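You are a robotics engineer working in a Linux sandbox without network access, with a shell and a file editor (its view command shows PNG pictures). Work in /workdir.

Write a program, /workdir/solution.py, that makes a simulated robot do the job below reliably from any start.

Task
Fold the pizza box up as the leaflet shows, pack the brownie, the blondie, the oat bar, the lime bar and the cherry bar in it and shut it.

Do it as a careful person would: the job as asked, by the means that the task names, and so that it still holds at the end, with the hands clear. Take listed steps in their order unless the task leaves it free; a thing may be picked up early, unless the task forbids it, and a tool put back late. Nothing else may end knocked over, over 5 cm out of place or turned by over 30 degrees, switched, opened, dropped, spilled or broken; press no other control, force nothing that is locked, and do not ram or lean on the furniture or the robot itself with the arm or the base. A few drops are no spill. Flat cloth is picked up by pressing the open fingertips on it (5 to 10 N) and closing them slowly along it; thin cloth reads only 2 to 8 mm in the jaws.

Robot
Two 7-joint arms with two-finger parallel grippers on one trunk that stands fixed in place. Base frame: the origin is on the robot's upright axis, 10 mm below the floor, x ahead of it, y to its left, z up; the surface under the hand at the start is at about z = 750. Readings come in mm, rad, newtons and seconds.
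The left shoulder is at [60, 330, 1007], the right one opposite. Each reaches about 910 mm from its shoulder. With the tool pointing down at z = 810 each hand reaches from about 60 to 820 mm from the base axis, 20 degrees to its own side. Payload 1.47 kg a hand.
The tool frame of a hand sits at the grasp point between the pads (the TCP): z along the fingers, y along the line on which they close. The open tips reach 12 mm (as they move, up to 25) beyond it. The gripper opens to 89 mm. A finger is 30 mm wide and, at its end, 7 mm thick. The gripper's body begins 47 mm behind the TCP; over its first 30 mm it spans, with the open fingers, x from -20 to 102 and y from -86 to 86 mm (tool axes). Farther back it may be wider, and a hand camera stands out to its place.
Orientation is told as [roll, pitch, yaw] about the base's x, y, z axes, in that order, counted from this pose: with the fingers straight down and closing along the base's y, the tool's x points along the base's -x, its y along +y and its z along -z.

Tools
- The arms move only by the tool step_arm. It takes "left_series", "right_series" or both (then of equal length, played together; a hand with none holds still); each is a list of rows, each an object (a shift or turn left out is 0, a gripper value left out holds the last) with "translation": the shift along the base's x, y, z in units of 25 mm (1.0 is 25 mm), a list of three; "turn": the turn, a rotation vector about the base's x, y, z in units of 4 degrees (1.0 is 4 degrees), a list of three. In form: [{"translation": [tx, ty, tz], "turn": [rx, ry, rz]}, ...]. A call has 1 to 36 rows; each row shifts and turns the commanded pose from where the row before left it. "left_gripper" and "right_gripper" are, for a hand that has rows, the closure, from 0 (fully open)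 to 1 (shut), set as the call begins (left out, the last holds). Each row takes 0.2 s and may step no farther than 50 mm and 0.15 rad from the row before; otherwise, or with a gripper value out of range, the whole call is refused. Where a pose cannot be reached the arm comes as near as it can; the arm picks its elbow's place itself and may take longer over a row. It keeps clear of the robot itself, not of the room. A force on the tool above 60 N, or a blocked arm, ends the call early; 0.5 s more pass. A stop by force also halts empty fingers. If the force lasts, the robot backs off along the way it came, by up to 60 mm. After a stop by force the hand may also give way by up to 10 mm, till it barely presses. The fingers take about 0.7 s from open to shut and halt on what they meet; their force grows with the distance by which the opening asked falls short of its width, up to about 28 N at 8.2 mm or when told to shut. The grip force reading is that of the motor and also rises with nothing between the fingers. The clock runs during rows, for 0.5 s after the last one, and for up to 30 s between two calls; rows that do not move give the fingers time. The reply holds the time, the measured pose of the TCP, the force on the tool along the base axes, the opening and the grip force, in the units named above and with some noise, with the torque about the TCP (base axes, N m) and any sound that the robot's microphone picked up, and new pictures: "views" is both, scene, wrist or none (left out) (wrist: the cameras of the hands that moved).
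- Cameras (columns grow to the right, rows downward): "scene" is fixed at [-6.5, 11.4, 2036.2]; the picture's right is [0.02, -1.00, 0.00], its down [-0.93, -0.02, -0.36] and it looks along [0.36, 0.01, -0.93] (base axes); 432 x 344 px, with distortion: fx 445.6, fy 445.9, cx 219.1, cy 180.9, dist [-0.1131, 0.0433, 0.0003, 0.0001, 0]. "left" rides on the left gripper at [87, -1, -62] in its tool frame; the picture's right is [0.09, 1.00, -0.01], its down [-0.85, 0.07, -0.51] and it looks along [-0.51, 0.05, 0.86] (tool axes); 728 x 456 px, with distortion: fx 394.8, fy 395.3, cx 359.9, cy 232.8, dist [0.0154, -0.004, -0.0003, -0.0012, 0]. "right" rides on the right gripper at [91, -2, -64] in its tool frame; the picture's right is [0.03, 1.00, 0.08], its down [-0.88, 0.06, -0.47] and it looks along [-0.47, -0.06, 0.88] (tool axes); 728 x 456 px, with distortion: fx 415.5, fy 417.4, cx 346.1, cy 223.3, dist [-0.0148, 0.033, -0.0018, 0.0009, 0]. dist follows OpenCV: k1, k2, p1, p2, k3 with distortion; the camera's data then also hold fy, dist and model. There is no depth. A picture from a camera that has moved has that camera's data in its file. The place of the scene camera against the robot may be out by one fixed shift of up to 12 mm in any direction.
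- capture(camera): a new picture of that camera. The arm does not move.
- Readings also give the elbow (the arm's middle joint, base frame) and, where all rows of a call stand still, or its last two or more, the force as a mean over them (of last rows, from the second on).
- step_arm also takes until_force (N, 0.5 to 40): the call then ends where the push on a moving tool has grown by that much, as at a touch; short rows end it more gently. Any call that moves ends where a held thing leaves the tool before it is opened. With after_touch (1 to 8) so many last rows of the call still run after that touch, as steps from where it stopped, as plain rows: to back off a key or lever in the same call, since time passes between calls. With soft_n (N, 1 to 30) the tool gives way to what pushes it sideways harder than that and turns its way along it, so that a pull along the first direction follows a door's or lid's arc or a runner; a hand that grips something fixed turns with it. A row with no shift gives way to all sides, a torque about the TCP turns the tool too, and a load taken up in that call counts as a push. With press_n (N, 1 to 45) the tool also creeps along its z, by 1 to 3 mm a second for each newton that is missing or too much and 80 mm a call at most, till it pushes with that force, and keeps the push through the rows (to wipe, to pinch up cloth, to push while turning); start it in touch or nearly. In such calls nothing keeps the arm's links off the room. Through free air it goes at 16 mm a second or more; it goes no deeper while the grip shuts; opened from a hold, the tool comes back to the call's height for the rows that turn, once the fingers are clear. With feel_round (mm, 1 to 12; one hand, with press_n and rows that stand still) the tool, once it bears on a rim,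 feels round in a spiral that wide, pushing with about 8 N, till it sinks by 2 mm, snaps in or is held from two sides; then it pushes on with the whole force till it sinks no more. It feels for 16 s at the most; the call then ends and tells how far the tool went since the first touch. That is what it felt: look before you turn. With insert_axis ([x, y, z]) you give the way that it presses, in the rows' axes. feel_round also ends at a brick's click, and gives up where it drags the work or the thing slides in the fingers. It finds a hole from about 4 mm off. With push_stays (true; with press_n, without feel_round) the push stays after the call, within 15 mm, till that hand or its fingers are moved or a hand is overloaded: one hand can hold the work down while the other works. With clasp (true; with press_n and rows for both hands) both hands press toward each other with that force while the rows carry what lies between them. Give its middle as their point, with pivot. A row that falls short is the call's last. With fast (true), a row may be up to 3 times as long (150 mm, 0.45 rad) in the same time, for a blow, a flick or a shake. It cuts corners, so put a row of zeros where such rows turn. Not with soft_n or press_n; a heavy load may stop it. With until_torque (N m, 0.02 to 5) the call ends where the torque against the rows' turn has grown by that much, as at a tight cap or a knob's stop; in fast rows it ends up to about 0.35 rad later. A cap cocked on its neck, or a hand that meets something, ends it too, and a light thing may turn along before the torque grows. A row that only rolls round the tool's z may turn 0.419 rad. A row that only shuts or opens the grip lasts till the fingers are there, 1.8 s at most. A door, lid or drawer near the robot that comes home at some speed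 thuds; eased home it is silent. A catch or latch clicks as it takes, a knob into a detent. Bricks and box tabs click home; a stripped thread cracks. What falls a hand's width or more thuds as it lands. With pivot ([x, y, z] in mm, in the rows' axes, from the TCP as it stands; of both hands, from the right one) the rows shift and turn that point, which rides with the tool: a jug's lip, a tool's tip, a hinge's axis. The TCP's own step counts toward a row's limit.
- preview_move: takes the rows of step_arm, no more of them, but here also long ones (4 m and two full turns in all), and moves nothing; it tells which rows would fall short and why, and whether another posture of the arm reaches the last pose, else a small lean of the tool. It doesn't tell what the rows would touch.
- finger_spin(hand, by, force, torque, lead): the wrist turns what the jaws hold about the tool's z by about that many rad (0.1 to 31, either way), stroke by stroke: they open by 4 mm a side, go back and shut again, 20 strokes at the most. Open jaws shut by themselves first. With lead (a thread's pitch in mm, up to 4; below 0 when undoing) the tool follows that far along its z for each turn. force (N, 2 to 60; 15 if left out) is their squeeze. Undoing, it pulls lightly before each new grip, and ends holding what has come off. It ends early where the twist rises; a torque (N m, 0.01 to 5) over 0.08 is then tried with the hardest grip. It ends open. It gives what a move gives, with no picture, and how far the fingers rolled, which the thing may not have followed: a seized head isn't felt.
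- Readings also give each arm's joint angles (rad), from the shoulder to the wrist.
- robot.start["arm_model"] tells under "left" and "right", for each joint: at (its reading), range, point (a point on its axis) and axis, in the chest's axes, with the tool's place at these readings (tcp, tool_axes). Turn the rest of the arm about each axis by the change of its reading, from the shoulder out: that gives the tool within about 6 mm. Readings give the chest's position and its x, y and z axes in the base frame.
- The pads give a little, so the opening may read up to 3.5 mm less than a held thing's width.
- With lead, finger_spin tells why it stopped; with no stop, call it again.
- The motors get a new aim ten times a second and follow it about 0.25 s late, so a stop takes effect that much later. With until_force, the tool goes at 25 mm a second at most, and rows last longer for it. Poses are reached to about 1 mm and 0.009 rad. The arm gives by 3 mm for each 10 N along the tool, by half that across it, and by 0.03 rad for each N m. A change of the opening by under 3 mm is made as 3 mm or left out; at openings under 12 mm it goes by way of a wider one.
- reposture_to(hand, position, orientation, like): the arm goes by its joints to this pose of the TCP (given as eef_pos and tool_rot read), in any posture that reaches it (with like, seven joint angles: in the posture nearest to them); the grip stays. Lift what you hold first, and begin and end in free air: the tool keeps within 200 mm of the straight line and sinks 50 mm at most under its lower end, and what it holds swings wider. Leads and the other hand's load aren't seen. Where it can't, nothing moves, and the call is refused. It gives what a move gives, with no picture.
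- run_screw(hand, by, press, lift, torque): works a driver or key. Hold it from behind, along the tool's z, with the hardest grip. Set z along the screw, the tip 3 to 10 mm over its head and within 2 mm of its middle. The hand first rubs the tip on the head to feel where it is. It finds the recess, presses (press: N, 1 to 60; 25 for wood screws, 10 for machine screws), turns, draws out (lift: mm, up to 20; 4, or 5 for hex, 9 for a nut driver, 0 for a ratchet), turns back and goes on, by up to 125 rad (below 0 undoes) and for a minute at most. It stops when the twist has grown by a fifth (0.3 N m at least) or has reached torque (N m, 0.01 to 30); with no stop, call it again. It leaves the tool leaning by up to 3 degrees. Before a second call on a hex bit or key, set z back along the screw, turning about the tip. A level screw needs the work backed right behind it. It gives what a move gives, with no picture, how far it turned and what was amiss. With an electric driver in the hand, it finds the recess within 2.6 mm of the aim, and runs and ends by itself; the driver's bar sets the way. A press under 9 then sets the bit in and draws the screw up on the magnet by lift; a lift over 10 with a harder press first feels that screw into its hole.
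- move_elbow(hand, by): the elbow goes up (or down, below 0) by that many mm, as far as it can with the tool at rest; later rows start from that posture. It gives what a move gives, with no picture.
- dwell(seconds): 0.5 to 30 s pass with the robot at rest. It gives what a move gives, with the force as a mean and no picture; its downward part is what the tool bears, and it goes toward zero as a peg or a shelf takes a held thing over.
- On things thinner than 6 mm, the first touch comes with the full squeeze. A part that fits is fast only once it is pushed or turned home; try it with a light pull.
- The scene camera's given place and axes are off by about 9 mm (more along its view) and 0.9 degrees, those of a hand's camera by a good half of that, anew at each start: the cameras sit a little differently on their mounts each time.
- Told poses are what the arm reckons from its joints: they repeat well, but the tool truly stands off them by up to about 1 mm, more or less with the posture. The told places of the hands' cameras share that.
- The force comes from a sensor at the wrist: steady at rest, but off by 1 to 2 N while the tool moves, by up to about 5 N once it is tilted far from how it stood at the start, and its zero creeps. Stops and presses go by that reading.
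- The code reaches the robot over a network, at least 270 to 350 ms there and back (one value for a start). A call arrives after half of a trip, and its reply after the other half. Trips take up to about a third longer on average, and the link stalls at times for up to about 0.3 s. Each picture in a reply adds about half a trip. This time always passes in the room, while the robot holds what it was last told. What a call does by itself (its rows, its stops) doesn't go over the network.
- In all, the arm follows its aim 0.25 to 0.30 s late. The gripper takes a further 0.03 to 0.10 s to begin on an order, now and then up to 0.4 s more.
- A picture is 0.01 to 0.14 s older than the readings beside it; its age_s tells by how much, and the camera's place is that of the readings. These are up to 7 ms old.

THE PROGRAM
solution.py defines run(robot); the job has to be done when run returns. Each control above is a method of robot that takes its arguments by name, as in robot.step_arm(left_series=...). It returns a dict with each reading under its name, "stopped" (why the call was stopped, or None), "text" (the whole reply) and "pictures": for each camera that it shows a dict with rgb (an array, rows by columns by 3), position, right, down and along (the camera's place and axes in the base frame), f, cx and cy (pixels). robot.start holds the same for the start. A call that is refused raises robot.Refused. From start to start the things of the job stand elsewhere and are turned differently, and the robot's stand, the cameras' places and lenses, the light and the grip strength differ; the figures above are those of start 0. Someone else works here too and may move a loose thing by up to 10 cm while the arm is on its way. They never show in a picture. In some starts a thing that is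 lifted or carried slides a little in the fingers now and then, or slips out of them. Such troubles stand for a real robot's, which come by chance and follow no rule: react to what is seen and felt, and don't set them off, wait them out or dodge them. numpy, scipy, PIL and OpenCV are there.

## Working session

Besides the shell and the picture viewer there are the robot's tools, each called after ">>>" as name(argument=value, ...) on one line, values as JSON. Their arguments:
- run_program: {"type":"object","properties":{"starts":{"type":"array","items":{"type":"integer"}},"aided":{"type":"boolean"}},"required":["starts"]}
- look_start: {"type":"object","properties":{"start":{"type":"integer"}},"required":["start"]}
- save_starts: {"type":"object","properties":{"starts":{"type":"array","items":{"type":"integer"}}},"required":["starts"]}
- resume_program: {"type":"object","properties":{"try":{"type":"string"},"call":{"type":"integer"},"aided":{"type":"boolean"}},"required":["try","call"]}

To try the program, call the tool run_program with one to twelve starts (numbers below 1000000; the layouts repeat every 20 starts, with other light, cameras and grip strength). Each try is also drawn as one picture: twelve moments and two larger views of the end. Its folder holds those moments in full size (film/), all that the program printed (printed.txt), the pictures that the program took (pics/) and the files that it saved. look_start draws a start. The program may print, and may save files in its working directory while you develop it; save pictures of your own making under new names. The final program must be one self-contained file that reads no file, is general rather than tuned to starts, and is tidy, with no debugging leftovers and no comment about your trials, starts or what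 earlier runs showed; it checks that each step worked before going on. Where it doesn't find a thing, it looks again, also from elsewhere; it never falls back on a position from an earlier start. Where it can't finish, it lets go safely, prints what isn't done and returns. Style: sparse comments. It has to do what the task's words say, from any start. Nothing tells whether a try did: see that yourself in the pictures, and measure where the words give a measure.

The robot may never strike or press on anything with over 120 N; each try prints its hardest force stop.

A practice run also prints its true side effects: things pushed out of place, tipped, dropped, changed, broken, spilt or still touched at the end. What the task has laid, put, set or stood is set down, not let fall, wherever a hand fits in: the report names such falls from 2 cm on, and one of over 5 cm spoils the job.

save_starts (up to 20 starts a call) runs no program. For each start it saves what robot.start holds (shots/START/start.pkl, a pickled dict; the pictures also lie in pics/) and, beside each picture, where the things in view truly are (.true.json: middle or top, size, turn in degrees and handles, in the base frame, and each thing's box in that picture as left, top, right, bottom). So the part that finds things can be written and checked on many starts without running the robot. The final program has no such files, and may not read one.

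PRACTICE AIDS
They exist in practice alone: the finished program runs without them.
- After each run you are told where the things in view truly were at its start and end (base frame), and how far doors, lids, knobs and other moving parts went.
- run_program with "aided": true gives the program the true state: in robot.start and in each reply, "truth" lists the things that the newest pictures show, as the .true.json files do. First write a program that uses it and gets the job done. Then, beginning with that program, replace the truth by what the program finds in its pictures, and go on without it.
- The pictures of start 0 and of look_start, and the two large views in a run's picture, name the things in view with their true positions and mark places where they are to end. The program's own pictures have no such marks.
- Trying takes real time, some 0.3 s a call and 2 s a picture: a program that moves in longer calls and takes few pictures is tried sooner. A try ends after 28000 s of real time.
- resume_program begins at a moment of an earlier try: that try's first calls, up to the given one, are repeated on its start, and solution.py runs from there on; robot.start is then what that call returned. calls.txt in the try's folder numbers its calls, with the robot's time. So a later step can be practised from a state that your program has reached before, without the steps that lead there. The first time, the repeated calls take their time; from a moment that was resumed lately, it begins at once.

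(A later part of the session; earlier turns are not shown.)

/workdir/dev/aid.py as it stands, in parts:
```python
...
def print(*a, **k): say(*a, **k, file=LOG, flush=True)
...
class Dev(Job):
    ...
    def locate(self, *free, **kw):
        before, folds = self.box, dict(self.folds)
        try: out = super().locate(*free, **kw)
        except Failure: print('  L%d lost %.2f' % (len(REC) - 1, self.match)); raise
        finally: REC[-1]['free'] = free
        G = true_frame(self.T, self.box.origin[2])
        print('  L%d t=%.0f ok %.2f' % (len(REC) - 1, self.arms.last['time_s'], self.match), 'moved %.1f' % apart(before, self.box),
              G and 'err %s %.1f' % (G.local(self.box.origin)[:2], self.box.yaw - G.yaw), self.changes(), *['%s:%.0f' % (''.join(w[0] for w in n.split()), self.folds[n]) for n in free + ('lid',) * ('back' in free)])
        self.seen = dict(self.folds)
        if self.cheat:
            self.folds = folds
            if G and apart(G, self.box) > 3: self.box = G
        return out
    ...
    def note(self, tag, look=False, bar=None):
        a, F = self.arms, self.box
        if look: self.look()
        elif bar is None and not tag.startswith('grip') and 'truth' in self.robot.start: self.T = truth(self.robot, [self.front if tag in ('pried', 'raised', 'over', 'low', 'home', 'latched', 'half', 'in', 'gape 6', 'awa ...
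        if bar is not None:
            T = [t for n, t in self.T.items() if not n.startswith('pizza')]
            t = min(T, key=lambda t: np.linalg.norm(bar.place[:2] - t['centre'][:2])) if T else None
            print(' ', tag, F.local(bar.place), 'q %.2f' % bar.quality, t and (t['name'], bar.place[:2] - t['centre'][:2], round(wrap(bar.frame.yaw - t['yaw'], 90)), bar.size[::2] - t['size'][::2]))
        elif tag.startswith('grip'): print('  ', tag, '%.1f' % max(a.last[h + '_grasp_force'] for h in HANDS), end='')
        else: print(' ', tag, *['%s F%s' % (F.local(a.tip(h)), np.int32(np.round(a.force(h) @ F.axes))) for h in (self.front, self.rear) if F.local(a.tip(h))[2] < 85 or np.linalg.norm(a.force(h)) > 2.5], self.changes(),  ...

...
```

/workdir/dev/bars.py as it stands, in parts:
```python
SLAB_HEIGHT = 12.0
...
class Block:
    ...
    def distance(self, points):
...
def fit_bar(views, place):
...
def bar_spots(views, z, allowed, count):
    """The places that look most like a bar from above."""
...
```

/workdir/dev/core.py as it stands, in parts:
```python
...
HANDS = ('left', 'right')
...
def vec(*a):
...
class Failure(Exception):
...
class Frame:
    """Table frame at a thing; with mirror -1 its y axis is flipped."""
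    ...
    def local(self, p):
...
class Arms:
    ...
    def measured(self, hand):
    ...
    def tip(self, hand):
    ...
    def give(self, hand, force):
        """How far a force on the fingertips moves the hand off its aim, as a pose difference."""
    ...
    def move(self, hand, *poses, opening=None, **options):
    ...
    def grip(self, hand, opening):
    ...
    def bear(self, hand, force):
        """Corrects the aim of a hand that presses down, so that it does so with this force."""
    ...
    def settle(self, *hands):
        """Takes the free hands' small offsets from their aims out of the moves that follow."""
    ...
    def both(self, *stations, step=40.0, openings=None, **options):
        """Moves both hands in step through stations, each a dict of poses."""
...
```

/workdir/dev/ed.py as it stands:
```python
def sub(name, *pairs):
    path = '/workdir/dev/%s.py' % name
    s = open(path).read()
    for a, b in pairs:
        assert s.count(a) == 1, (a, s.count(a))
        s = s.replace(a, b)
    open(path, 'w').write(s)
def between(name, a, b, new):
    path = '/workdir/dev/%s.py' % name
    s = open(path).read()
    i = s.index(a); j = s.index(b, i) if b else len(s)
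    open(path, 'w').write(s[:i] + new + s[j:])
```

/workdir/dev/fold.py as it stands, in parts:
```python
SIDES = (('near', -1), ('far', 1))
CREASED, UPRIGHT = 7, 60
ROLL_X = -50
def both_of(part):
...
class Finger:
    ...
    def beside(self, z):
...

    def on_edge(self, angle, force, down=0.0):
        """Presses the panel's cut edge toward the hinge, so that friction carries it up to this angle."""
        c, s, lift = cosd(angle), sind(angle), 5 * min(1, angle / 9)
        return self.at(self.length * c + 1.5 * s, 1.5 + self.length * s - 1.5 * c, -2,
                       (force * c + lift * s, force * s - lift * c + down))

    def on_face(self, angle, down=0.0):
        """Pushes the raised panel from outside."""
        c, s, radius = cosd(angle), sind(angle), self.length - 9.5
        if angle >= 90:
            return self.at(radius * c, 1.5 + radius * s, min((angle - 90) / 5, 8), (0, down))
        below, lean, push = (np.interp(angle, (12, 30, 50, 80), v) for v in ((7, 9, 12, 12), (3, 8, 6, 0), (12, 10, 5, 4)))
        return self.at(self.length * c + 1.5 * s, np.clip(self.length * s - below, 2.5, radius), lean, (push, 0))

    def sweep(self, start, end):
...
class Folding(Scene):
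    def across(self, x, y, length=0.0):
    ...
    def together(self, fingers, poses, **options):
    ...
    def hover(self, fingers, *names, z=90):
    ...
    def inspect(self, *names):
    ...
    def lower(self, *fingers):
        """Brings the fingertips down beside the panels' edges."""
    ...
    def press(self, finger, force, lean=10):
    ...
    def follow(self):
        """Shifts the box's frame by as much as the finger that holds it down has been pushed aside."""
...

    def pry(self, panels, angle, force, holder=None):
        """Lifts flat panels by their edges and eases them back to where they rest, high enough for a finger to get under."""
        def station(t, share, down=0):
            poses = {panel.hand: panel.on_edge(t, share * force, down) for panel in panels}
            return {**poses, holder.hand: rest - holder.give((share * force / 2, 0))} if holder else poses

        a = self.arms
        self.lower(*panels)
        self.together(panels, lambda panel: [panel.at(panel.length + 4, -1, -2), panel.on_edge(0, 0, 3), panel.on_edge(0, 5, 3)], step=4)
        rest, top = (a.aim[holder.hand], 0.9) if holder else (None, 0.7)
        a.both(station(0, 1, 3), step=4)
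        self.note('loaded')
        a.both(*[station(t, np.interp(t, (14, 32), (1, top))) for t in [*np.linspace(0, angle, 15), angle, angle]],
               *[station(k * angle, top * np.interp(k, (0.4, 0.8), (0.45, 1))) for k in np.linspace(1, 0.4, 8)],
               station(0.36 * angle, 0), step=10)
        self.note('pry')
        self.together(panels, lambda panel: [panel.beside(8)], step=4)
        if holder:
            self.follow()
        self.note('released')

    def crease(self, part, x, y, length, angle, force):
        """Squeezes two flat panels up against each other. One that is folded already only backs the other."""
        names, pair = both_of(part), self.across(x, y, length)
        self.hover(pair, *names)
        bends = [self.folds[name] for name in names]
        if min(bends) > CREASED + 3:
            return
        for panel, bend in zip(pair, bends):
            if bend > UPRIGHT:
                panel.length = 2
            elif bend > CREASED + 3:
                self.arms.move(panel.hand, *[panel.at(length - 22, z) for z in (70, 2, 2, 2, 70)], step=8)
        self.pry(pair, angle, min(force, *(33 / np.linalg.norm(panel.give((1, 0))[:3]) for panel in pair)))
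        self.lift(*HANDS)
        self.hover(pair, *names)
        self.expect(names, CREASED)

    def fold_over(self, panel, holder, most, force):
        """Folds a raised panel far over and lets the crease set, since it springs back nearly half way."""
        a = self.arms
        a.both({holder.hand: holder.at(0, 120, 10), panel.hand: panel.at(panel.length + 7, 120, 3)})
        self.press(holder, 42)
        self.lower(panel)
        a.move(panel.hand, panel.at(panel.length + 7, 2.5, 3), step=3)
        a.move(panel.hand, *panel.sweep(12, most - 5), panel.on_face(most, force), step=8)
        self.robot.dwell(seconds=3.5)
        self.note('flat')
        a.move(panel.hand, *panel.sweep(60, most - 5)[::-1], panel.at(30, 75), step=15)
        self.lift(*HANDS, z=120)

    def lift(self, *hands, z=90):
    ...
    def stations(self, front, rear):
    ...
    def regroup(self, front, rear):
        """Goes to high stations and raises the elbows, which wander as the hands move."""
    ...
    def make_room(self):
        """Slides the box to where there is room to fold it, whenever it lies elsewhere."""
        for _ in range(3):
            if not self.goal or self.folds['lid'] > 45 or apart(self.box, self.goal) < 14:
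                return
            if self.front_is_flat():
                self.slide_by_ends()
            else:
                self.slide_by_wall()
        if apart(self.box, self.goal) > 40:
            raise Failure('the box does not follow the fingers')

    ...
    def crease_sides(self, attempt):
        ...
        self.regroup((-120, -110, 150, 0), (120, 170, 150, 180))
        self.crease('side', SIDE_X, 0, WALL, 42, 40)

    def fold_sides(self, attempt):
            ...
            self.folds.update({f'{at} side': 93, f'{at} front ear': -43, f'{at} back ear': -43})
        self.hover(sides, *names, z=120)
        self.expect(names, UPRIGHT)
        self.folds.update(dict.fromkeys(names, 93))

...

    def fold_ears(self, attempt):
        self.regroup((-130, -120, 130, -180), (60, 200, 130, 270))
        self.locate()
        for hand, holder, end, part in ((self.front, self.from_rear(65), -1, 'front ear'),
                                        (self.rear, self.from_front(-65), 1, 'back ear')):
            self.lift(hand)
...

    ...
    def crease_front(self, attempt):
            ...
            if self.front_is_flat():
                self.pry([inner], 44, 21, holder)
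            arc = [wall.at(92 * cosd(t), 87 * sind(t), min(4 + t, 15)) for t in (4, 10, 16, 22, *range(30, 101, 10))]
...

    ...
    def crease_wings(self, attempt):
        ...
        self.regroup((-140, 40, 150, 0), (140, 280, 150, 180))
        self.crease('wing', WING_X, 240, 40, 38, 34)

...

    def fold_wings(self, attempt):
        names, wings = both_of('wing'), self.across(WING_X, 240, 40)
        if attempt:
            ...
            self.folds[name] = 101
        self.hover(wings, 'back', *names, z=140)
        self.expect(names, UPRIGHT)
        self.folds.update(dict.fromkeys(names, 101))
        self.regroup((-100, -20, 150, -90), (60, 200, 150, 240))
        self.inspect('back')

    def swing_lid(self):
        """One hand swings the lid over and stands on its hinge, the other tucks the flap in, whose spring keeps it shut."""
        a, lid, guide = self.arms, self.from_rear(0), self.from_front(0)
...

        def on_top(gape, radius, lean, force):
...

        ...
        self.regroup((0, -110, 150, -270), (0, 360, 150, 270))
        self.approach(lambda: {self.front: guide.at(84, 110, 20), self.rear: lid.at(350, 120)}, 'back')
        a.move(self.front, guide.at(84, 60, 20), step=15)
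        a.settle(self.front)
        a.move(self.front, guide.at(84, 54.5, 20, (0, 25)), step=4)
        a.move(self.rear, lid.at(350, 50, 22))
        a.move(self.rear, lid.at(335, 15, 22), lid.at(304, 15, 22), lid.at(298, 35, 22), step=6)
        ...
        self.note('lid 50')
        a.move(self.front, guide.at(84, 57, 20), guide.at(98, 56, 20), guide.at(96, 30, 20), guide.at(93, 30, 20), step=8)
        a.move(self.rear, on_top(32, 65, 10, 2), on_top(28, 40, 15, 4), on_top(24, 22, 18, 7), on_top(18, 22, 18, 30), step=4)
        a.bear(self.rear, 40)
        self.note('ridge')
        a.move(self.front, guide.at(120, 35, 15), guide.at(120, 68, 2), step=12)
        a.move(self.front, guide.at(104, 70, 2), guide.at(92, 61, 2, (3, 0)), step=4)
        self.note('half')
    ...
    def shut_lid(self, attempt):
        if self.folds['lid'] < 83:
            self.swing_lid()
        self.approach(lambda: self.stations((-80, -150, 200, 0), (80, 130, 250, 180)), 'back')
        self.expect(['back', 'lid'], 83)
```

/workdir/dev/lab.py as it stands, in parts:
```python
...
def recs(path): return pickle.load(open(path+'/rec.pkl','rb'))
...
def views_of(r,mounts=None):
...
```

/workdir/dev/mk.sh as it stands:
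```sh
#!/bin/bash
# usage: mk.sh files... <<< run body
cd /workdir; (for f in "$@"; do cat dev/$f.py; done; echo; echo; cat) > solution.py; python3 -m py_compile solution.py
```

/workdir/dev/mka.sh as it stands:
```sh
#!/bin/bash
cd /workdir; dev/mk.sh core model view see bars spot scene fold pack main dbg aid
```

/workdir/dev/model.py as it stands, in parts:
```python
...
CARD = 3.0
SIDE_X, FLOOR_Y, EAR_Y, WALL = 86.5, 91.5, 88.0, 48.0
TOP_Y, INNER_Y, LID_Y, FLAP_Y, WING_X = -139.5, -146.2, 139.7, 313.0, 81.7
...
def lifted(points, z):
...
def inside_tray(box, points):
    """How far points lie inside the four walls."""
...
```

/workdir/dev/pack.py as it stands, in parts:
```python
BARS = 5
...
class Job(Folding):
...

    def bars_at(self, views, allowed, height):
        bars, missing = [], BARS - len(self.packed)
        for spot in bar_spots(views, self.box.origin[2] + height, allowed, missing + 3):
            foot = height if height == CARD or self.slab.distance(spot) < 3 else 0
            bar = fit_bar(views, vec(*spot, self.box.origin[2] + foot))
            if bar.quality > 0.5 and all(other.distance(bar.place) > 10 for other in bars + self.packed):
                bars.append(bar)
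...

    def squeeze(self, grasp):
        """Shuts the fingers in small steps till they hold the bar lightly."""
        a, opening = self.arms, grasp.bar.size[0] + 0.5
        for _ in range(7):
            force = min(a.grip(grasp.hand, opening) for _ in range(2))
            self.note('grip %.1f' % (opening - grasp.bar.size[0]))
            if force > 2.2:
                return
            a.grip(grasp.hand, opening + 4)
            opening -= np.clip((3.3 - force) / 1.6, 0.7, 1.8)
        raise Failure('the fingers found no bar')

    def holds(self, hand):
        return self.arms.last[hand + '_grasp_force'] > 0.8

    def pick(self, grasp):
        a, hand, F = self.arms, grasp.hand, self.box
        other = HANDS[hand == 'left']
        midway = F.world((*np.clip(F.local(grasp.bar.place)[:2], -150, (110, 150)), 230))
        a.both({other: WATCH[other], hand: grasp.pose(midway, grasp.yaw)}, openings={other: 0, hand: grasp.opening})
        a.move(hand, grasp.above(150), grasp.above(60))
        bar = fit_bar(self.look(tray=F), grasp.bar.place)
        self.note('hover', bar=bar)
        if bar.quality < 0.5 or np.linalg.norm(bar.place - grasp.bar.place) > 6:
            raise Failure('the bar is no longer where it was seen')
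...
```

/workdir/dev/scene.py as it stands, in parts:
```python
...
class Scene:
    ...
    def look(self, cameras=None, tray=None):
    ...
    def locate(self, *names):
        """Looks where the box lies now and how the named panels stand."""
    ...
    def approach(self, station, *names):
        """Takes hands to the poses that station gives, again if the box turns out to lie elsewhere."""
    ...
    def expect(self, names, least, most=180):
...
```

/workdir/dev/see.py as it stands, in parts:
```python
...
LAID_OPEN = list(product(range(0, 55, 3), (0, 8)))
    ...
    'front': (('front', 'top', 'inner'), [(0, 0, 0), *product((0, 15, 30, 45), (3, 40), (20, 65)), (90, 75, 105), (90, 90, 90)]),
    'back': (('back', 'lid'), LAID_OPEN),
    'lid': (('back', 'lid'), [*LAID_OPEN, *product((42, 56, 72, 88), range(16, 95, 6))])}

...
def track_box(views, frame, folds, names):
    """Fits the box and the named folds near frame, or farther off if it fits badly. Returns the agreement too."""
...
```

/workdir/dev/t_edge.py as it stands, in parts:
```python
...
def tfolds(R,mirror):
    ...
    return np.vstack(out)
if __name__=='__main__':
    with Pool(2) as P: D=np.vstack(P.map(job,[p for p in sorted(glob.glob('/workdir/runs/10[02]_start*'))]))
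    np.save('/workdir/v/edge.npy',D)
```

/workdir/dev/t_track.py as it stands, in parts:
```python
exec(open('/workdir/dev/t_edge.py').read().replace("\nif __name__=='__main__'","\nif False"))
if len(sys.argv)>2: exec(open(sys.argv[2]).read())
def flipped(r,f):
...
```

```bash
cd /workdir && python3 - <<'E'
import sys; sys.path.insert(0,'dev')
from ed import *
sub('see', ("""    'back': (('back', 'lid'), LAID_OPEN),
""", """    **{f'{at} side': ((f'{at} side', f'{at} front ear', f'{at} back ear'), [*product(range(0, 81, 10), [0], [0]), (93, -43, -43)])
       for at in ('near', 'far')},
    'back': (('back', 'lid'), LAID_OPEN),
"""))
sub('fold',
("    def on_edge(self, angle, force, down=0.0):", "    def on_edge(self, angle, force, down=0.0, lean=2.0):"),
("""1.5 + self.length * s - 1.5 * c, -2,
""", """1.5 + self.length * s - 1.5 * c, -min(2 + angle, lean),
"""),
("(3, 8, 6, 0), (12, 10, 5, 4)))", "(2, 8, 6, 0), (15, 11, 5, 4)))"),
("np.clip(self.length * s - below, 2.5, radius)", "np.clip(self.length * s - below, 1.8, radius)"),
("((7, 9, 12, 12)", "((8, 9, 12, 12)"),
("""        self.press(holder, 42)
        self.lower(panel)
        a.move(panel.hand, panel.at(panel.length + 7, 2.5, 3), step=3)
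        a.move(panel.hand, *panel.sweep(12, most - 5), panel.on_face(most, force), step=8)
""", """        self.press(holder, 46)
        self.lower(panel)
        a.move(panel.hand, panel.at(panel.length + 6, 1.8, 2), *panel.sweep(12, 30), step=2)
        a.move(panel.hand, *panel.sweep(40, most - 5), panel.on_face(most, force), step=8)
"""),
("self.folds['lid'] > 45 or", "self.folds['back'] + self.folds['lid'] > 40 or"),
("self.crease('side', SIDE_X, 0, WALL, 42, 40)", "self.crease('side', SIDE_X, 0, WALL, 46)"),
("self.crease('wing', WING_X, 240, 40, 38, 34)", "self.crease('wing', WING_X, 240, 40, 42)"),
("""        self.hover(sides, *names, z=120)
        self.expect(names, UPRIGHT)
""", """        self.regroup((-130, -120, 130, -180), (60, 200, 130, 270))
        self.locate(*names)
        self.expect(names, UPRIGHT)
"""),
("""                self.pry([inner], 44, 21, holder)""", """                self.lower(inner)
                self.pry([inner], 44, 21, holder)"""),
("""        self.hover(wings, 'back', *names, z=140)
        self.expect(names, UPRIGHT)
        self.folds.update(dict.fromkeys(names, 101))
        self.regroup((-100, -20, 150, -90), (60, 200, 150, 240))
        self.inspect('back')
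""", """        self.regroup((-100, -20, 150, -90), (60, 200, 150, 240))
        self.inspect('back', *names)
        self.expect(names, UPRIGHT)
        self.folds.update(dict.fromkeys(names, 101))
"""),
("self.rear: lid.at(350, 120)}, 'back')", "self.rear: lid.at(350, 120)}, 'lid')"),
("""        a.move(self.front, guide.at(84, 60, 20), step=15)
        a.settle(self.front)
        a.move(self.front, guide.at(84, 54.5, 20, (0, 25)), step=4)
""", """        a.move(self.front, guide.at(85, 60, 20), step=15)
        a.settle(self.front)
        a.move(self.front, guide.at(85, 54, 20, (0, 25)), step=4)
"""),
("""        a.move(self.front, guide.at(84, 57, 20), guide.at(98, 56, 20), guide.at(96, 30, 20), guide.at(93, 30, 20), step=8)
        a.move(self.rear, on_top(32, 65, 10, 2), on_top(28, 40, 15, 4), on_top(24, 22, 18, 7), on_top(18, 22, 18, 30), step=4)
        a.bear(self.rear, 40)
        self.note('ridge')
        a.move(self.front, guide.at(120, 35, 15), guide.at(120, 68, 2), step=12)
""", """        a.both({self.front: guide.at(86, 55, 30, (0, 7)), self.rear: on_top(32, 65, 10, 2)}, step=4)
        a.move(self.rear, on_top(28, 40, 17, 4), on_top(26, 22, 23, 7), on_top(23, 22, 23, 15), step=4)
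        self.note('ridge')
        a.both({self.front: guide.at(104, 58, 28), self.rear: on_top(18, 22, 18, 30)}, step=7)
        if abs(self.box.local(a.tip(self.rear))[2] - 53) > 6:
            raise Failure('the finger missed the hinge of the lid')
        a.bear(self.rear, 40)
        self.note('ridge')
        a.move(self.front, guide.at(120, 58, 15), guide.at(120, 68, 2), step=12)
"""),
("""        if self.folds['lid'] < 83:
            self.swing_lid()
        self.approach(lambda: self.stations((-80, -150, 200, 0), (80, 130, 250, 180)), 'back')
""", """        self.springy = ['lid']
        if min(self.folds['back'], self.folds['lid']) < 83:
            self.swing_lid()
        self.approach(lambda: self.stations((-80, -150, 200, 0), (80, 130, 250, 180)), 'lid')
"""))
between('fold', '    def pry(', '    def fold_over(', '''    def pry(self, panels, angle, force, holder=None):
        """Lifts flat panels by their edges and eases them back to where they rest, high enough for a finger to get under."""
        def station(t, share, down=0):
            poses = {panel.hand: panel.on_edge(t, share * force, down, lean) - share * sag[panel.hand] for panel in panels}
            return {**poses, holder.hand: rest - holder.give((share * force / 2, 0))} if holder else poses

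        a, sag = self.arms, dict.fromkeys(HANDS, 0)
        self.together(panels, lambda panel: [panel.at(panel.length + 4, -1, -2), panel.on_edge(0, 0, 3), panel.on_edge(0, 5, 3)], step=4)
        rest, top, lean = (a.aim[holder.hand], 0.9, 2) if holder else (None, 27 / force, 7)
        a.both(station(0, 1, 3), step=4)
        sag = {h: (a.measured(h) - a.aim[h] - a.give(h, a.force(h))) * (0, 0, 1, 0, 0, 0) for h in HANDS}
        self.note('loaded %s' % vec(sag[self.front][2], sag[self.rear][2]))
        a.both(*[station(t, np.interp(t, (12, 30), (1, top))) for t in [*np.linspace(0, angle, 17), angle, angle]],
               *[station(k * angle, top * np.interp(k, (0.45, 0.8), (0.45, 1))) for k in np.linspace(1, 0.45, 8)],
               station(0.42 * angle, 0), step=10)
        self.note('pry')
        self.together(panels, lambda panel: [panel.beside(8)], step=4)
        if holder:
            self.follow()

    def crease(self, part, x, y, length, angle):
        """Squeezes two flat panels up against each other. One that is creased already is stood up to back the other."""
        names, pair = both_of(part), self.across(x, y, length)
        self.hover(pair, *names)
        creased = [panel for panel, name in zip(pair, names) if self.folds[name] > CREASED]
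        if len(creased) == 2:
            return
        self.lower(*pair)
        for panel in creased:
            self.together(pair, lambda finger: [finger.at(length + 2, 0.5, -1)], step=3)
            self.arms.move(panel.hand, *panel.sweep(12, 90), step=3)
            panel.length = 2
        self.pry(pair, angle, min(46, *(32 / np.linalg.norm(panel.give((1, 0))[:3]) for panel in pair)))
        self.lift(*HANDS)
        self.hover(pair, *names)
        self.expect(names, CREASED)

''')
sub('fold', ("CREASED, UPRIGHT = 7, 60", "CREASED, UPRIGHT = 8, 72"))
sub('pack', ("""        bars, missing = [], BARS - len(self.packed)
        for spot in bar_spots(views, self.box.origin[2] + height, allowed, missing + 3):
            foot = height if height == CARD or self.slab.distance(spot) < 3 else 0
            bar = fit_bar(views, vec(*spot, self.box.origin[2] + foot))
""", """        bars, missing = [], BARS - len(self.packed)
        for spot in bar_spots(views, self.box.origin[2] + height, allowed, missing + 3):
            bar = self.bar_at(views, spot)
"""),
("    def bars_at(self", '''    def bar_at(self, views, spot):
        """The bar near this spot, on the box's floor, the slab or the table."""
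        def fit(foot):
            return fit_bar(views, vec(*spot[:2], self.box.origin[2] + foot))

        if inside_tray(self.box, lifted(spot[:2], 0)) > 0:
            return fit(CARD)
        high, low = fit(SLAB_HEIGHT), fit(0)
        in_line = abs(self.slab.frame.local(high.place)[0]) < 42
        return high if high.quality - low.quality > (-0.2 if in_line else 0.1) else low

    def bars_at(self'''),
("bar = fit_bar(self.look(tray=F), grasp.bar.place)", "bar = self.bar_at(self.look(tray=F), grasp.bar.place)"),
("np.linalg.norm(bar.place - grasp.bar.place) > 6:", "np.linalg.norm((bar.place - grasp.bar.place)[:2]) > 12:"))
between('pack', '    def squeeze(', '    def pick(', '''    def squeeze(self, grasp):
        """Shuts the fingers till they hold the bar lightly. Steps under 3 mm go by way of a wider opening, and only one
        is made, since each new touch dents a soft bar."""
        def force_at(opening):
            force = np.median([a.grip(grasp.hand, opening) for _ in range(3)])
            self.note('grip %.1f:%.1f' % (opening - width, force))
            return force

        a, width = self.arms, grasp.bar.size[0]
        for opening in width + np.arange(3.5, -6, -3.05):
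            force = force_at(opening)
            if force > 0.45:
                break
        else:
            raise Failure('the fingers found no bar')
        if force < 2:
            a.grip(grasp.hand, opening + 3.05)
            if force_at(opening - 1.7) < 1.4:
                force_at(opening - 4.75)

    def holds(self, hand):
        return self.arms.last[hand + '_grasp_force'] > 0.45

''')
sub('aid', ("print('  ', tag, '%.1f' % max(a.last[h + '_grasp_force'] for h in HANDS), end='')", "print('  ', tag, end='')"),
("free + ('lid',) * ('back' in free)", "free + ('lid',) * ('back' in free) + ('back',) * ('lid' in free)"))
E
cat > dev/t_up.py <<'E'
exec(open('/workdir/dev/t_edge.py').read().replace("\nif __name__=='__main__'","\nif False"))
def job(p):
    R=recs(p); out=[]; FF=tfolds(R,R[-1]['box'][4])
    for st,part in (('fold_ears','side'),('fold_wings','wing')):
        I=[i for i,r in enumerate(R) if r['stage']==st and 'free' in r]
        if not I: continue
        i=I[-2] if part=='side' else I[-1]; r=R[i]; names=('near '+part,'far '+part)
        for prior in (r['folds'],{**r['folds'],**dict.fromkeys(names,40)}):
            b,g,m=track_box(views_of(r),Frame(*r['box']),prior,('back',)*(part=='wing')+names)
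            out.append('%s %s'%(part,[(round(g[n]),round(FF[i][n])) for n in names]))
    return p[14:]+' '+' '.join(out)
with Pool(2) as P: print('\n'.join(P.map(job,sorted(glob.glob('/workdir/runs/102_start*')),1)))
E
python3 dev/t_up.py
```

```text
102_start11 side [(95, 94), (92, 94)] side [(95, 94), (92, 94)] wing [(116, 101), (110, 101)] wing [(102, 101), (102, 101)]
102_start12 side [(97, 94), (93, 94)] side [(97, 94), (93, 94)] wing [(106, 103), (105, 103)] wing [(106, 103), (104, 103)]
102_start17 side [(95, 94), (98, 94)] side [(95, 94), (98, 94)] wing [(100, 101), (103, 101)] wing [(100, 101), (102, 101)]
102_start19 side [(95, 93), (97, 94)] side [(95, 93), (97, 94)] wing [(104, 100), (100, 101)] wing [(108, 100), (108, 101)]
102_start2 
102_start21 side [(100, 96), (92, 94)] side [(100, 96), (92, 94)] wing [(108, 101), (108, 101)] wing [(101, 101), (102, 101)]
102_start4 side [(98, 94), (93, 94)] side [(98, 94), (93, 94)]
102_start7 side [(96, 94), (94, 94)] side [(96, 94), (94, 94)] wing [(113, 101), (108, 101)] wing [(114, 101), (109, 101)]
```

```bash
cd /workdir && sed -i 's/CREASED, UPRIGHT = 8, 72/CREASED, UPRIGHT = 8, 80/' dev/fold.py && echo 'def run(robot): dev_run(Dev(robot), tries=3)' | dev/mka.sh && python3 -c "import ast;ast.parse(open('solution.py').read())"
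```

```text
(no output)
```

>>> run_program(starts=[2,4,7,12,21,3], aided=true)

```text
start 2: the program ran to its end; ended at 1191 s after 573 calls; force stops 0; side effects: none; picture: runs/105_start2/film.png
truly, at the start (base frame, mm): pizza box middle [469.0, -78.0, 736.0], turned 33.0 degrees; brownie middle [740.0, -176.0, 758.0], turned -33.0 degrees; pizza box inside top [468.0, -76.0, 738.0], turned 33.0 degrees; blondie middle [679.0, 179.0, 758.0], turned 122.0 degrees; oat bar middle [708.0, 3.0, 758.0], turned 78.0 degrees; lime bar middle [697.0, 80.0, 757.0], turned -48.0 degrees; cherry bar middle [718.0, -89.0, 757.0], turned 27.0 degrees; pizza box right lid wing middle [426.0, 169.0, 736.0], turned to 0.0 degrees (shut 90.0, open 0.0); pizza box right back ear middle [497.0, 79.0, 736.0], turned to 0.0 degrees (shut 90.0, open 0.0); pizza box left front ear middle [441.0, -237.0, 736.0], turned to -0.0 degrees (shut 90.0, open 0.0); pizza box left side middle [376.0, -139.0, 736.0], turned to 0.0 degrees (shut 90.0, open 0.0); pizza box front wall middle [532.0, -174.0, 736.0], turned to -0.0 degrees (shut 90.0, open 0.0); pizza box lid middle [344.0, 111.0, 736.0], turned to 0.0 degrees (shut 90.0, open 0.0); pizza box wall top middle [548.0, -197.0, 736.0], turned to -0.0 degrees (shut 90.0, open 0.0); pizza box inner wall middle [562.0, -220.0, 736.0], turned to -0.0 degrees (shut 90.0, open 0.0); pizza box lid flap middle [285.0, 199.0, 736.0], turned to 0.0 degrees (shut 90.0, open 0.0)
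truly, at the end (base frame, mm): pizza box middle [441.0, -41.0, 736.0], turned 7.0 degrees; pizza box wall top middle [452.0, -129.0, 784.0], turned to 93.9 degrees (shut 90.0, open 0.0); pizza box lid flap middle [451.0, -121.0, 780.0], turned to 90.1 degrees (shut 90.0, open 0.0); pizza box front wall middle [453.0, -132.0, 761.0], turned to 89.4 degrees (shut 90.0, open 0.0); pizza box inner wall middle [452.0, -125.0, 760.0], turned to 85.3 degrees (shut 90.0, open 0.0); pizza box left lid wing middle [363.0, -49.0, 774.0], turned to 100.5 degrees (shut 90.0, open 0.0); pizza box lid middle [440.0, -34.0, 792.0], turned to 87.9 degrees (shut 90.0, open 0.0); pizza box left side middle [356.0, -52.0, 761.0], turned to 91.5 degrees (shut 90.0, open 0.0); pizza box right back ear middle [488.0, 52.0, 760.0], turned to 92.8 degrees (shut 90.0, open 0.0); pizza box back wall middle [429.0, 51.0, 761.0], turned to 87.2 degrees (shut 90.0, open 0.0); pizza box right lid wing middle [518.0, -28.0, 774.0], turned to 100.7 degrees (shut 90.0, open 0.0); pizza box right side middle [526.0, -30.0, 761.0], turned to 91.5 degrees (shut 90.0, open 0.0); marble slab middle [708.0, -5.0, 741.0], turned -80.0 degrees; pulp strainer middle [508.0, -554.0, 748.0], turned -118.0 degrees
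truly, parts that move: pizza box right lid wing turns from 90 (shut) to 0 (open) degrees: 0 at the start, 0 to 172 on the way, 100.7 at the end; pizza box right back ear turns from 90 (shut) to 0 (open) degrees: 0 at the start, -78.9 to 171.5 on the way, 92.8 at the end; pizza box left front ear turns from 90 (shut) to 0 (open) degrees: -0 at the start, -78.9 to 170.8 on the way, 89.6 at the end; pizza box left side turns from 90 (shut) to 0 (open) degrees: 0 at the start, -0.1 to 161.4 on the way, 91.5 at the end; pizza box front wall turns from 90 (shut) to 0 (open) degrees: -0 at the start, -0 to 91.3 on the way, 89.4 at the end; pizza box lid turns from 90 (shut) to 0 (open) degrees: 0 at the start, 0 to 87.9 on the way, 87.9 at the end; pizza box wall top turns from 90 (shut) to 0 (open) degrees: -0 at the start, -0 to 95 on the way, 93.9 at the end; pizza box inner wall turns from 90 (shut) to 0 (open) degrees: -0 at the start, -0 to 108.9 on the way, 85.3 at the end
FAILED pack_bar 0 Failure('stopped in row 7 (left hand): the held thing left the tool; the commanded pose is now the measured on
DONE

start 4: the program ran to its end; ended at 1188 s after 562 calls; force stops 0; side effects: none; picture: runs/105_start4/film.png
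truly, at the start (base frame, mm): pizza box middle [467.0, -139.0, 741.0], turned 6.0 degrees; brownie middle [702.0, 136.0, 762.0], turned -11.0 degrees; pizza box inside top [467.0, -137.0, 742.0], turned 6.0 degrees; blondie middle [706.0, -161.0, 762.0], turned -38.0 degrees; oat bar middle [693.0, -96.0, 762.0], turned 16.0 degrees; lime bar middle [695.0, -16.0, 762.0], turned 156.0 degrees; cherry bar middle [703.0, 58.0, 762.0], turned 120.0 degrees; pizza box lid flap middle [432.0, 192.0, 741.0], turned to 0.0 degrees (shut 90.0, open 0.0); pizza box lid middle [443.0, 86.0, 741.0], turned to 0.0 degrees (shut 90.0, open 0.0); pizza box left front ear middle [370.0, -267.0, 741.0], turned to -0.0 degrees (shut 90.0, open 0.0); pizza box right lid wing middle [543.0, 100.0, 741.0], turned to 0.0 degrees (shut 90.0, open 0.0); pizza box left lid wing middle [343.0, 79.0, 741.0], turned to 0.0 degrees (shut 90.0, open 0.0); pizza box front wall middle [480.0, -254.0, 741.0], turned to -0.0 degrees (shut 90.0, open 0.0); pizza box left side middle [357.0, -150.0, 741.0], turned to 0.0 degrees (shut 90.0, open 0.0); pizza box wall top middle [482.0, -281.0, 741.0], turned to -0.0 degrees (shut 90.0, open 0.0); pizza box inner wall middle [485.0, -308.0, 741.0], turned to 0.0 degrees (shut 90.0, open 0.0)
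truly, at the end (base frame, mm): pizza box middle [419.0, -46.0, 741.0], turned 2.0 degrees; pizza box inside top [418.0, -45.0, 742.0], turned 2.0 degrees; pizza box wall top middle [422.0, -135.0, 789.0], turned to 94.1 degrees (shut 90.0, open 0.0); pizza box front wall middle [422.0, -138.0, 765.0], turned to 89.4 degrees (shut 90.0, open 0.0); pizza box inner wall middle [422.0, -131.0, 765.0], turned to 85.0 degrees (shut 90.0, open 0.0); pizza box lid flap middle [422.0, -126.0, 763.0], turned to 85.3 degrees (shut 90.0, open 0.0); pizza box left side middle [333.0, -50.0, 765.0], turned to 91.2 degrees (shut 90.0, open 0.0); pizza box left lid wing middle [340.0, -45.0, 767.0], turned to 100.8 degrees (shut 90.0, open 0.0); pizza box lid middle [418.0, -39.0, 785.0], turned to 94.5 degrees (shut 90.0, open 0.0); pizza box right back ear middle [474.0, 43.0, 764.0], turned to 92.7 degrees (shut 90.0, open 0.0); pizza box back wall middle [415.0, 46.0, 765.0], turned to 87.7 degrees (shut 90.0, open 0.0); pizza box right lid wing middle [497.0, -39.0, 767.0], turned to 100.7 degrees (shut 90.0, open 0.0); pizza box right side middle [504.0, -43.0, 765.0], turned to 91.5 degrees (shut 90.0, open 0.0); marble slab middle [700.0, -6.0, 745.0], turned -88.0 degrees; pulp strainer middle [440.0, -488.0, 753.0], turned -63.0 degrees; box leaflet middle [870.0, -40.0, 872.0], turned -91.0 degrees
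truly, parts that move: pizza box lid flap turns from 90 (shut) to 0 (open) degrees: 0 at the start, 0 to 102 on the way, 85.3 at the end; pizza box lid turns from 90 (shut) to 0 (open) degrees: 0 at the start, -0.1 to 94.5 on the way, 94.5 at the end; pizza box left front ear turns from 90 (shut) to 0 (open) degrees: -0 at the start, -78.9 to 171.7 on the way, 89.6 at the end; pizza box right lid wing turns from 90 (shut) to 0 (open) degrees: 0 at the start, 0 to 171.7 on the way, 100.7 at the end; pizza box left lid wing turns from 90 (shut) to 0 (open) degrees: 0 at the start, 0 to 171.9 on the way, 100.8 at the end; pizza box front wall turns from 90 (shut) to 0 (open) degrees: -0 at the start, -0.1 to 91.3 on the way, 89.4 at the end; pizza box left side turns from 90 (shut) to 0 (open) degrees: 0 at the start, 0 to 161.2 on the way, 91.2 at the end; pizza box wall top turns from 90 (shut) to 0 (open) degrees: -0 at the start, -0 to 97.3 on the way, 94.1 at the end
DONE

start 7: the program ran to its end; ended at 1233 s after 590 calls; force stops 0; side effects: none; picture: runs/105_start7/film.png
truly, at the start (base frame, mm): pizza box middle [508.0, -131.0, 734.0], turned 8.0 degrees; brownie middle [712.0, -173.0, 757.0], turned -176.0 degrees; pizza box inside top [508.0, -130.0, 736.0], turned 8.0 degrees; blondie middle [716.0, -4.0, 756.0], turned -161.0 degrees; oat bar middle [740.0, 178.0, 757.0], turned -12.0 degrees; lime bar middle [731.0, 68.0, 757.0], turned -147.0 degrees; cherry bar middle [709.0, -84.0, 757.0], turned 53.0 degrees; pizza box right lid wing middle [576.0, 110.0, 734.0], turned to 0.0 degrees (shut 90.0, open 0.0); pizza box inner wall middle [531.0, -300.0, 734.0], turned to 0.0 degrees (shut 90.0, open 0.0); pizza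 box wall top middle [528.0, -273.0, 734.0], turned to -0.0 degrees (shut 90.0, open 0.0); pizza box front wall middle [524.0, -246.0, 734.0], turned to -0.0 degrees (shut 90.0, open 0.0); pizza box left front ear middle [415.0, -263.0, 734.0], turned to -0.0 degrees (shut 90.0, open 0.0); pizza box lid flap middle [463.0, 198.0, 734.0], turned to 0.0 degrees (shut 90.0, open 0.0); pizza box lid middle [477.0, 93.0, 734.0], turned to 0.0 degrees (shut 90.0, open 0.0); pizza box right front ear middle [634.0, -233.0, 734.0], turned to -0.0 degrees (shut 90.0, open 0.0); pizza box left side middle [398.0, -147.0, 734.0], turned to 0.0 degrees (shut 90.0, open 0.0)
truly, at the end (base frame, mm): pizza box middle [478.0, -26.0, 734.0], turned 2.0 degrees; pizza box inside top [478.0, -24.0, 736.0], turned 2.0 degrees; pizza box wall top middle [481.0, -114.0, 782.0], turned to 93.8 degrees (shut 90.0, open 0.0); pizza box front wall middle [482.0, -118.0, 759.0], turned to 89.4 degrees (shut 90.0, open 0.0); pizza box inner wall middle [481.0, -110.0, 758.0], turned to 85.4 degrees (shut 90.0, open 0.0); pizza box lid flap middle [481.0, -106.0, 756.0], turned to 85.1 degrees (shut 90.0, open 0.0); pizza box left side middle [392.0, -29.0, 759.0], turned to 90.9 degrees (shut 90.0, open 0.0); pizza box left lid wing middle [400.0, -24.0, 761.0], turned to 100.7 degrees (shut 90.0, open 0.0); pizza box lid middle [478.0, -19.0, 779.0], turned to 94.6 degrees (shut 90.0, open 0.0); pizza box right back ear middle [534.0, 64.0, 758.0], turned to 89.9 degrees (shut 90.0, open 0.0); pizza box back wall middle [475.0, 67.0, 759.0], turned to 87.6 degrees (shut 90.0, open 0.0); pizza box right lid wing middle [557.0, -19.0, 761.0], turned to 100.6 degrees (shut 90.0, open 0.0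); pizza box right side middle [564.0, -23.0, 759.0], turned to 91.6 degrees (shut 90.0, open 0.0); marble slab middle [721.0, -5.0, 739.0], turned -96.0 degrees; pulp strainer middle [432.0, -494.0, 746.0], turned -128.0 degrees; box leaflet middle [930.0, -21.0, 866.0], turned -91.0 degrees
truly, parts that move: pizza box right lid wing turns from 90 (shut) to 0 (open) degrees: 0 at the start, 0 to 172 on the way, 100.6 at the end; pizza box inner wall turns from 90 (shut) to 0 (open) degrees: 0 at the start, 0 to 108.9 on the way, 85.4 at the end; pizza box wall top turns from 90 (shut) to 0 (open) degrees: -0 at the start, -0 to 96.3 on the way, 93.8 at the end; pizza box front wall turns from 90 (shut) to 0 (open) degrees: -0 at the start, -0 to 91.4 on the way, 89.4 at the end; pizza box left front ear turns from 90 (shut) to 0 (open) degrees: -0 at the start, -78.8 to 172 on the way, 89.6 at the end; pizza box lid flap turns from 90 (shut) to 0 (open) degrees: 0 at the start, 0 to 99.7 on the way, 85.1 at the end; pizza box lid turns from 90 (shut) to 0 (open) degrees: 0 at the start, -0.1 to 94.6 on the way, 94.6 at the end; pizza box right front ear turns from 90 (shut) to 0 (open) degrees: -0 at the start, -78.9 to 170.1 on the way, 89.6 at the end
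FAILED pack_bar 0 Failure('a pose is out of reach')
DONE

start 12: the program ran to its end; ended at 1301 s after 636 calls; force stops 1, the hardest at 61 N; side effects: none; picture: runs/105_start12/film.png
truly, at the start (base frame, mm): pizza box middle [392.0, -59.0, 735.0], turned 177.0 degrees; brownie middle [580.0, 125.0, 757.0], turned 120.0 degrees; pizza box inside top [391.0, -60.0, 737.0], turned 177.0 degrees; blondie middle [631.0, -26.0, 757.0], turned -138.0 degrees; oat bar middle [608.0, 39.0, 756.0], turned -92.0 degrees; lime bar middle [553.0, 210.0, 757.0], turned 129.0 degrees; cherry bar middle [652.0, -105.0, 757.0], turned -38.0 degrees; pizza box inner wall middle [401.0, 111.0, 735.0], turned to 0.0 degrees (shut 90.0, open 0.0); pizza box wall top middle [399.0, 84.0, 735.0], turned to -0.0 degrees (shut 90.0, open 0.0); pizza box front wall middle [398.0, 57.0, 735.0], turned to -0.0 degrees (shut 90.0, open 0.0); pizza box back wall middle [385.0, -174.0, 735.0], turned to -0.0 degrees (shut 90.0, open 0.0); pizza box left back ear middle [495.0, -180.0, 735.0], turned to 0.0 degrees (shut 90.0, open 0.0); pizza box left front ear middle [508.0, 53.0, 735.0], turned to -0.0 degrees (shut 90.0, open 0.0); pizza box left side middle [502.0, -65.0, 735.0], turned to 0.0 degrees (shut 90.0, open 0.0); pizza box right front ear middle [288.0, 65.0, 735.0], turned to -0.0 degrees (shut 90.0, open 0.0); pizza box lid middle [379.0, -285.0, 735.0], turned to 0.0 degrees (shut 90.0, open 0.0)
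truly, at the end (base frame, mm): pizza box middle [381.0, 40.0, 735.0], turned -178.0 degrees; pizza box inside top [381.0, 38.0, 737.0], turned -178.0 degrees; pizza box wall top middle [378.0, 128.0, 783.0], turned to 93.0 degrees (shut 90.0, open 0.0); pizza box right front ear middle [321.0, 127.0, 759.0], turned to 89.6 degrees (shut 90.0, open 0.0); pizza box front wall middle [378.0, 132.0, 759.0], turned to 89.4 degrees (shut 90.0, open 0.0); pizza box inner wall middle [378.0, 125.0, 759.0], turned to 86.1 degrees (shut 90.0, open 0.0); pizza box lid flap middle [378.0, 120.0, 757.0], turned to 85.2 degrees (shut 90.0, open 0.0); pizza box right side middle [295.0, 37.0, 759.0], turned to 91.1 degrees (shut 90.0, open 0.0); pizza box right lid wing middle [302.0, 33.0, 761.0], turned to 100.8 degrees (shut 90.0, open 0.0); pizza box lid middle [381.0, 33.0, 780.0], turned to 94.5 degrees (shut 90.0, open 0.0); pizza box left back ear middle [442.0, -45.0, 759.0], turned to 92.4 degrees (shut 90.0, open 0.0); pizza box back wall middle [384.0, -53.0, 759.0], turned to 87.7 degrees (shut 90.0, open 0.0); pizza box left lid wing middle [459.0, 38.0, 761.0], turned to 100.6 degrees (shut 90.0, open 0.0); pizza box left side middle [467.0, 43.0, 759.0], turned to 91.0 degrees (shut 90.0, open 0.0); marble slab middle [613.0, 40.0, 740.0], turned -74.0 degrees; box leaflet middle [818.0, 24.0, 866.0], turned -83.0 degrees
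truly, parts that move: pizza box inner wall turns from 90 (shut) to 0 (open) degrees: 0 at the start, 0 to 108.9 on the way, 86.1 at the end; pizza box wall top turns from 90 (shut) to 0 (open) degrees: -0 at the start, -0 to 97.7 on the way, 93 at the end; pizza box front wall turns from 90 (shut) to 0 (open) degrees: -0 at the start, -0 to 91.3 on the way, 89.4 at the end; pizza box back wall turns from 90 (shut) to 0 (open) degrees: -0 at the start, -0.2 to 90.8 on the way, 87.7 at the end; pizza box left back ear turns from 90 (shut) to 0 (open) degrees: 0 at the start, -78.9 to 172 on the way, 92.4 at the end; pizza box left front ear turns from 90 (shut) to 0 (open) degrees: -0 at the start, -78.9 to 171.7 on the way, 89.6 at the end; pizza box left side turns from 90 (shut) to 0 (open) degrees: 0 at the start, 0 to 161.7 on the way, 91 at the end; pizza box right front ear turns from 90 (shut) to 0 (open) degrees: -0 at the start, -78.9 to 170.5 on the way, 89.6 at the end
FAILED lock_front 0 Failure('stopped in row 8 (left hand): the force on the tool passed its limit at 61 N (the readings are from a
FAILED shut_lid 0 Failure('stopped in row 27 (left hand): the arm was blocked (forearm on something outside); the commanded pose
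DONE

start 21: the program ran to its end; ended at 1333 s after 650 calls; force stops 0; side effects: none; picture: runs/105_start21/film.png
truly, at the start (base frame, mm): pizza box middle [460.0, -171.0, 744.0], turned 29.0 degrees; brownie middle [628.0, -67.0, 766.0], turned 58.0 degrees; pizza box inside top [459.0, -169.0, 745.0], turned 29.0 degrees; blondie middle [602.0, 72.0, 765.0], turned 26.0 degrees; oat bar middle [655.0, -141.0, 765.0], turned 152.0 degrees; lime bar middle [612.0, 2.0, 766.0], turned 169.0 degrees; cherry bar middle [575.0, 146.0, 766.0], turned 109.0 degrees; pizza box right lid wing middle [438.0, 79.0, 744.0], turned to 0.0 degrees (shut 90.0, open 0.0); pizza box lid flap middle [300.0, 121.0, 744.0], turned to 0.0 degrees (shut 90.0, open 0.0); pizza box lid middle [351.0, 28.0, 744.0], turned to 0.0 degrees (shut 90.0, open 0.0); pizza box left side middle [362.0, -224.0, 744.0], turned to 0.0 degrees (shut 90.0, open 0.0); pizza box back wall middle [404.0, -69.0, 744.0], turned to -0.0 degrees (shut 90.0, open 0.0); pizza box right back ear middle [501.0, -17.0, 744.0], turned to 0.0 degrees (shut 90.0, open 0.0); pizza box front wall middle [515.0, -272.0, 744.0], turned to -0.0 degrees (shut 90.0, open 0.0); pizza box left back ear middle [307.0, -123.0, 744.0], turned to 0.0 degrees (shut 90.0, open 0.0); pizza box left front ear middle [419.0, -327.0, 744.0], turned to -0.0 degrees (shut 90.0, open 0.0)
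truly, at the end (base frame, mm): pizza box middle [373.0, -157.0, 744.0], turned 2.0 degrees; pizza box inside top [373.0, -155.0, 745.0], turned 2.0 degrees; pizza box wall top middle [376.0, -245.0, 792.0], turned to 94.0 degrees (shut 90.0, open 0.0); pizza box front wall middle [376.0, -248.0, 768.0], turned to 89.4 degrees (shut 90.0, open 0.0); pizza box inner wall middle [376.0, -241.0, 768.0], turned to 85.1 degrees (shut 90.0, open 0.0); pizza box lid flap middle [376.0, -237.0, 766.0], turned to 85.1 degrees (shut 90.0, open 0.0); pizza box left side middle [287.0, -160.0, 768.0], turned to 90.6 degrees (shut 90.0, open 0.0); pizza box left lid wing middle [294.0, -155.0, 770.0], turned to 100.1 degrees (shut 90.0, open 0.0); pizza box lid middle [373.0, -150.0, 789.0], turned to 94.6 degrees (shut 90.0, open 0.0); pizza box right back ear middle [428.0, -66.0, 767.0], turned to 89.5 degrees (shut 90.0, open 0.0); pizza box back wall middle [369.0, -64.0, 768.0], turned to 87.6 degrees (shut 90.0, open 0.0); pizza box right lid wing middle [451.0, -149.0, 770.0], turned to 100.1 degrees (shut 90.0, open 0.0); pizza box right side middle [459.0, -153.0, 768.0], turned to 91.5 degrees (shut 90.0, open 0.0); marble slab middle [614.0, 9.0, 749.0], turned -76.0 degrees; pulp strainer middle [399.0, -541.0, 755.0], turned -63.0 degrees; box leaflet middle [826.0, -82.0, 875.0], turned -84.0 degrees
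truly, parts that move: pizza box right lid wing turns from 90 (shut) to 0 (open) degrees: 0 at the start, 0 to 172 on the way, 100.1 at the end; pizza box lid flap turns from 90 (shut) to 0 (open) degrees: 0 at the start, 0 to 95.2 on the way, 85.1 at the end; pizza box lid turns from 90 (shut) to 0 (open) degrees: 0 at the start, -0.6 to 94.6 on the way, 94.6 at the end; pizza box left side turns from 90 (shut) to 0 (open) degrees: 0 at the start, 0 to 161.3 on the way, 90.6 at the end; pizza box back wall turns from 90 (shut) to 0 (open) degrees: -0 at the start, -0.2 to 90.9 on the way, 87.6 at the end; pizza box right back ear turns from 90 (shut) to 0 (open) degrees: 0 at the start, -78.9 to 170 on the way, 89.5 at the end; pizza box front wall turns from 90 (shut) to 0 (open) degrees: -0 at the start, -0.1 to 91.3 on the way, 89.4 at the end; pizza box left back ear turns from 90 (shut) to 0 (open) degrees: 0 at the start, -78.9 to 172 on the way, 89.4 at the end
FAILED shut_lid 0 Failure('the lid stands at 22 degrees')
DONE

start 3: the program ran to its end; ended at 1222 s after 568 calls; force stops 0; side effects: none; picture: runs/105_start3/film.png
truly, at the start (base frame, mm): pizza box middle [453.0, 86.0, 738.0], turned -15.0 degrees; brownie middle [616.0, -50.0, 759.0], turned -84.0 degrees; pizza box inside top [454.0, 88.0, 740.0], turned -15.0 degrees; blondie middle [644.0, 83.0, 760.0], turned -101.0 degrees; oat bar middle [624.0, 21.0, 761.0], turned -117.0 degrees; lime bar middle [598.0, -127.0, 760.0], turned 127.0 degrees; cherry bar middle [664.0, 147.0, 760.0], turned 91.0 degrees; pizza box inner wall middle [409.0, -78.0, 738.0], turned to 0.0 degrees (shut 90.0, open 0.0); pizza box left back ear middle [376.0, 226.0, 738.0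], turned to 0.0 degrees (shut 90.0, open 0.0); pizza box wall top middle [416.0, -52.0, 738.0], turned to -0.0 degrees (shut 90.0, open 0.0); pizza box back wall middle [483.0, 198.0, 738.0], turned to -0.0 degrees (shut 90.0, open 0.0); pizza box front wall middle [423.0, -26.0, 738.0], turned to -0.0 degrees (shut 90.0, open 0.0); pizza box right front ear middle [530.0, -56.0, 738.0], turned to -0.0 degrees (shut 90.0, open 0.0); pizza box left side middle [346.0, 115.0, 738.0], turned to 0.0 degrees (shut 90.0, open 0.0); pizza box left lid wing middle [415.0, 334.0, 738.0], turned to 0.0 degrees (shut 90.0, open 0.0); pizza box lid middle [511.0, 305.0, 738.0], turned to 0.0 degrees (shut 90.0, open 0.0)
truly, at the end (base frame, mm): pizza box middle [402.0, 33.0, 738.0], turned 1.0 degrees; pizza box inside top [402.0, 34.0, 740.0], turned 1.0 degrees; pizza box wall top middle [404.0, -56.0, 786.0], turned to 94.0 degrees (shut 90.0, open 0.0); pizza box front wall middle [404.0, -59.0, 762.0], turned to 89.4 degrees (shut 90.0, open 0.0); pizza box inner wall middle [404.0, -52.0, 762.0], turned to 85.2 degrees (shut 90.0, open 0.0); pizza box lid flap middle [404.0, -47.0, 760.0], turned to 85.4 degrees (shut 90.0, open 0.0); pizza box left side middle [316.0, 31.0, 762.0], turned to 91.2 degrees (shut 90.0, open 0.0); pizza box lid middle [402.0, 40.0, 783.0], turned to 94.4 degrees (shut 90.0, open 0.0); pizza box left lid wing middle [324.0, 36.0, 764.0], turned to 100.9 degrees (shut 90.0, open 0.0); pizza box right back ear middle [460.0, 120.0, 762.0], turned to 93.4 degrees (shut 90.0, open 0.0); pizza box back wall middle [401.0, 125.0, 762.0], turned to 87.8 degrees (shut 90.0, open 0.0); pizza box right lid wing middle [481.0, 38.0, 764.0], turned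 to 100.4 degrees (shut 90.0, open 0.0); pizza box right side middle [488.0, 34.0, 762.0], turned to 91.5 degrees (shut 90.0, open 0.0); pulp strainer middle [319.0, -378.0, 750.0], turned -73.0 degrees; marble slab middle [629.0, 20.0, 743.0], turned -103.0 degrees; box leaflet middle [803.0, -79.0, 869.0], turned -97.0 degrees
truly, parts that move: pizza box inner wall turns from 90 (shut) to 0 (open) degrees: 0 at the start, 0 to 109.1 on the way, 85.2 at the end; pizza box left back ear turns from 90 (shut) to 0 (open) degrees: 0 at the start, -78.9 to 171.5 on the way, 93.2 at the end; pizza box wall top turns from 90 (shut) to 0 (open) degrees: -0 at the start, -0 to 95 on the way, 94 at the end; pizza box back wall turns from 90 (shut) to 0 (open) degrees: -0 at the start, -0.2 to 91 on the way, 87.8 at the end; pizza box front wall turns from 90 (shut) to 0 (open) degrees: -0 at the start, -0 to 91.4 on the way, 89.4 at the end; pizza box right front ear turns from 90 (shut) to 0 (open) degrees: -0 at the start, -78.9 to 172 on the way, 89.6 at the end; pizza box left side turns from 90 (shut) to 0 (open) degrees: 0 at the start, 0 to 161.4 on the way, 91.2 at the end; pizza box left lid wing turns from 90 (shut) to 0 (open) degrees: 0 at the start, 0 to 172 on the way, 100.9 at the end
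DONE
```

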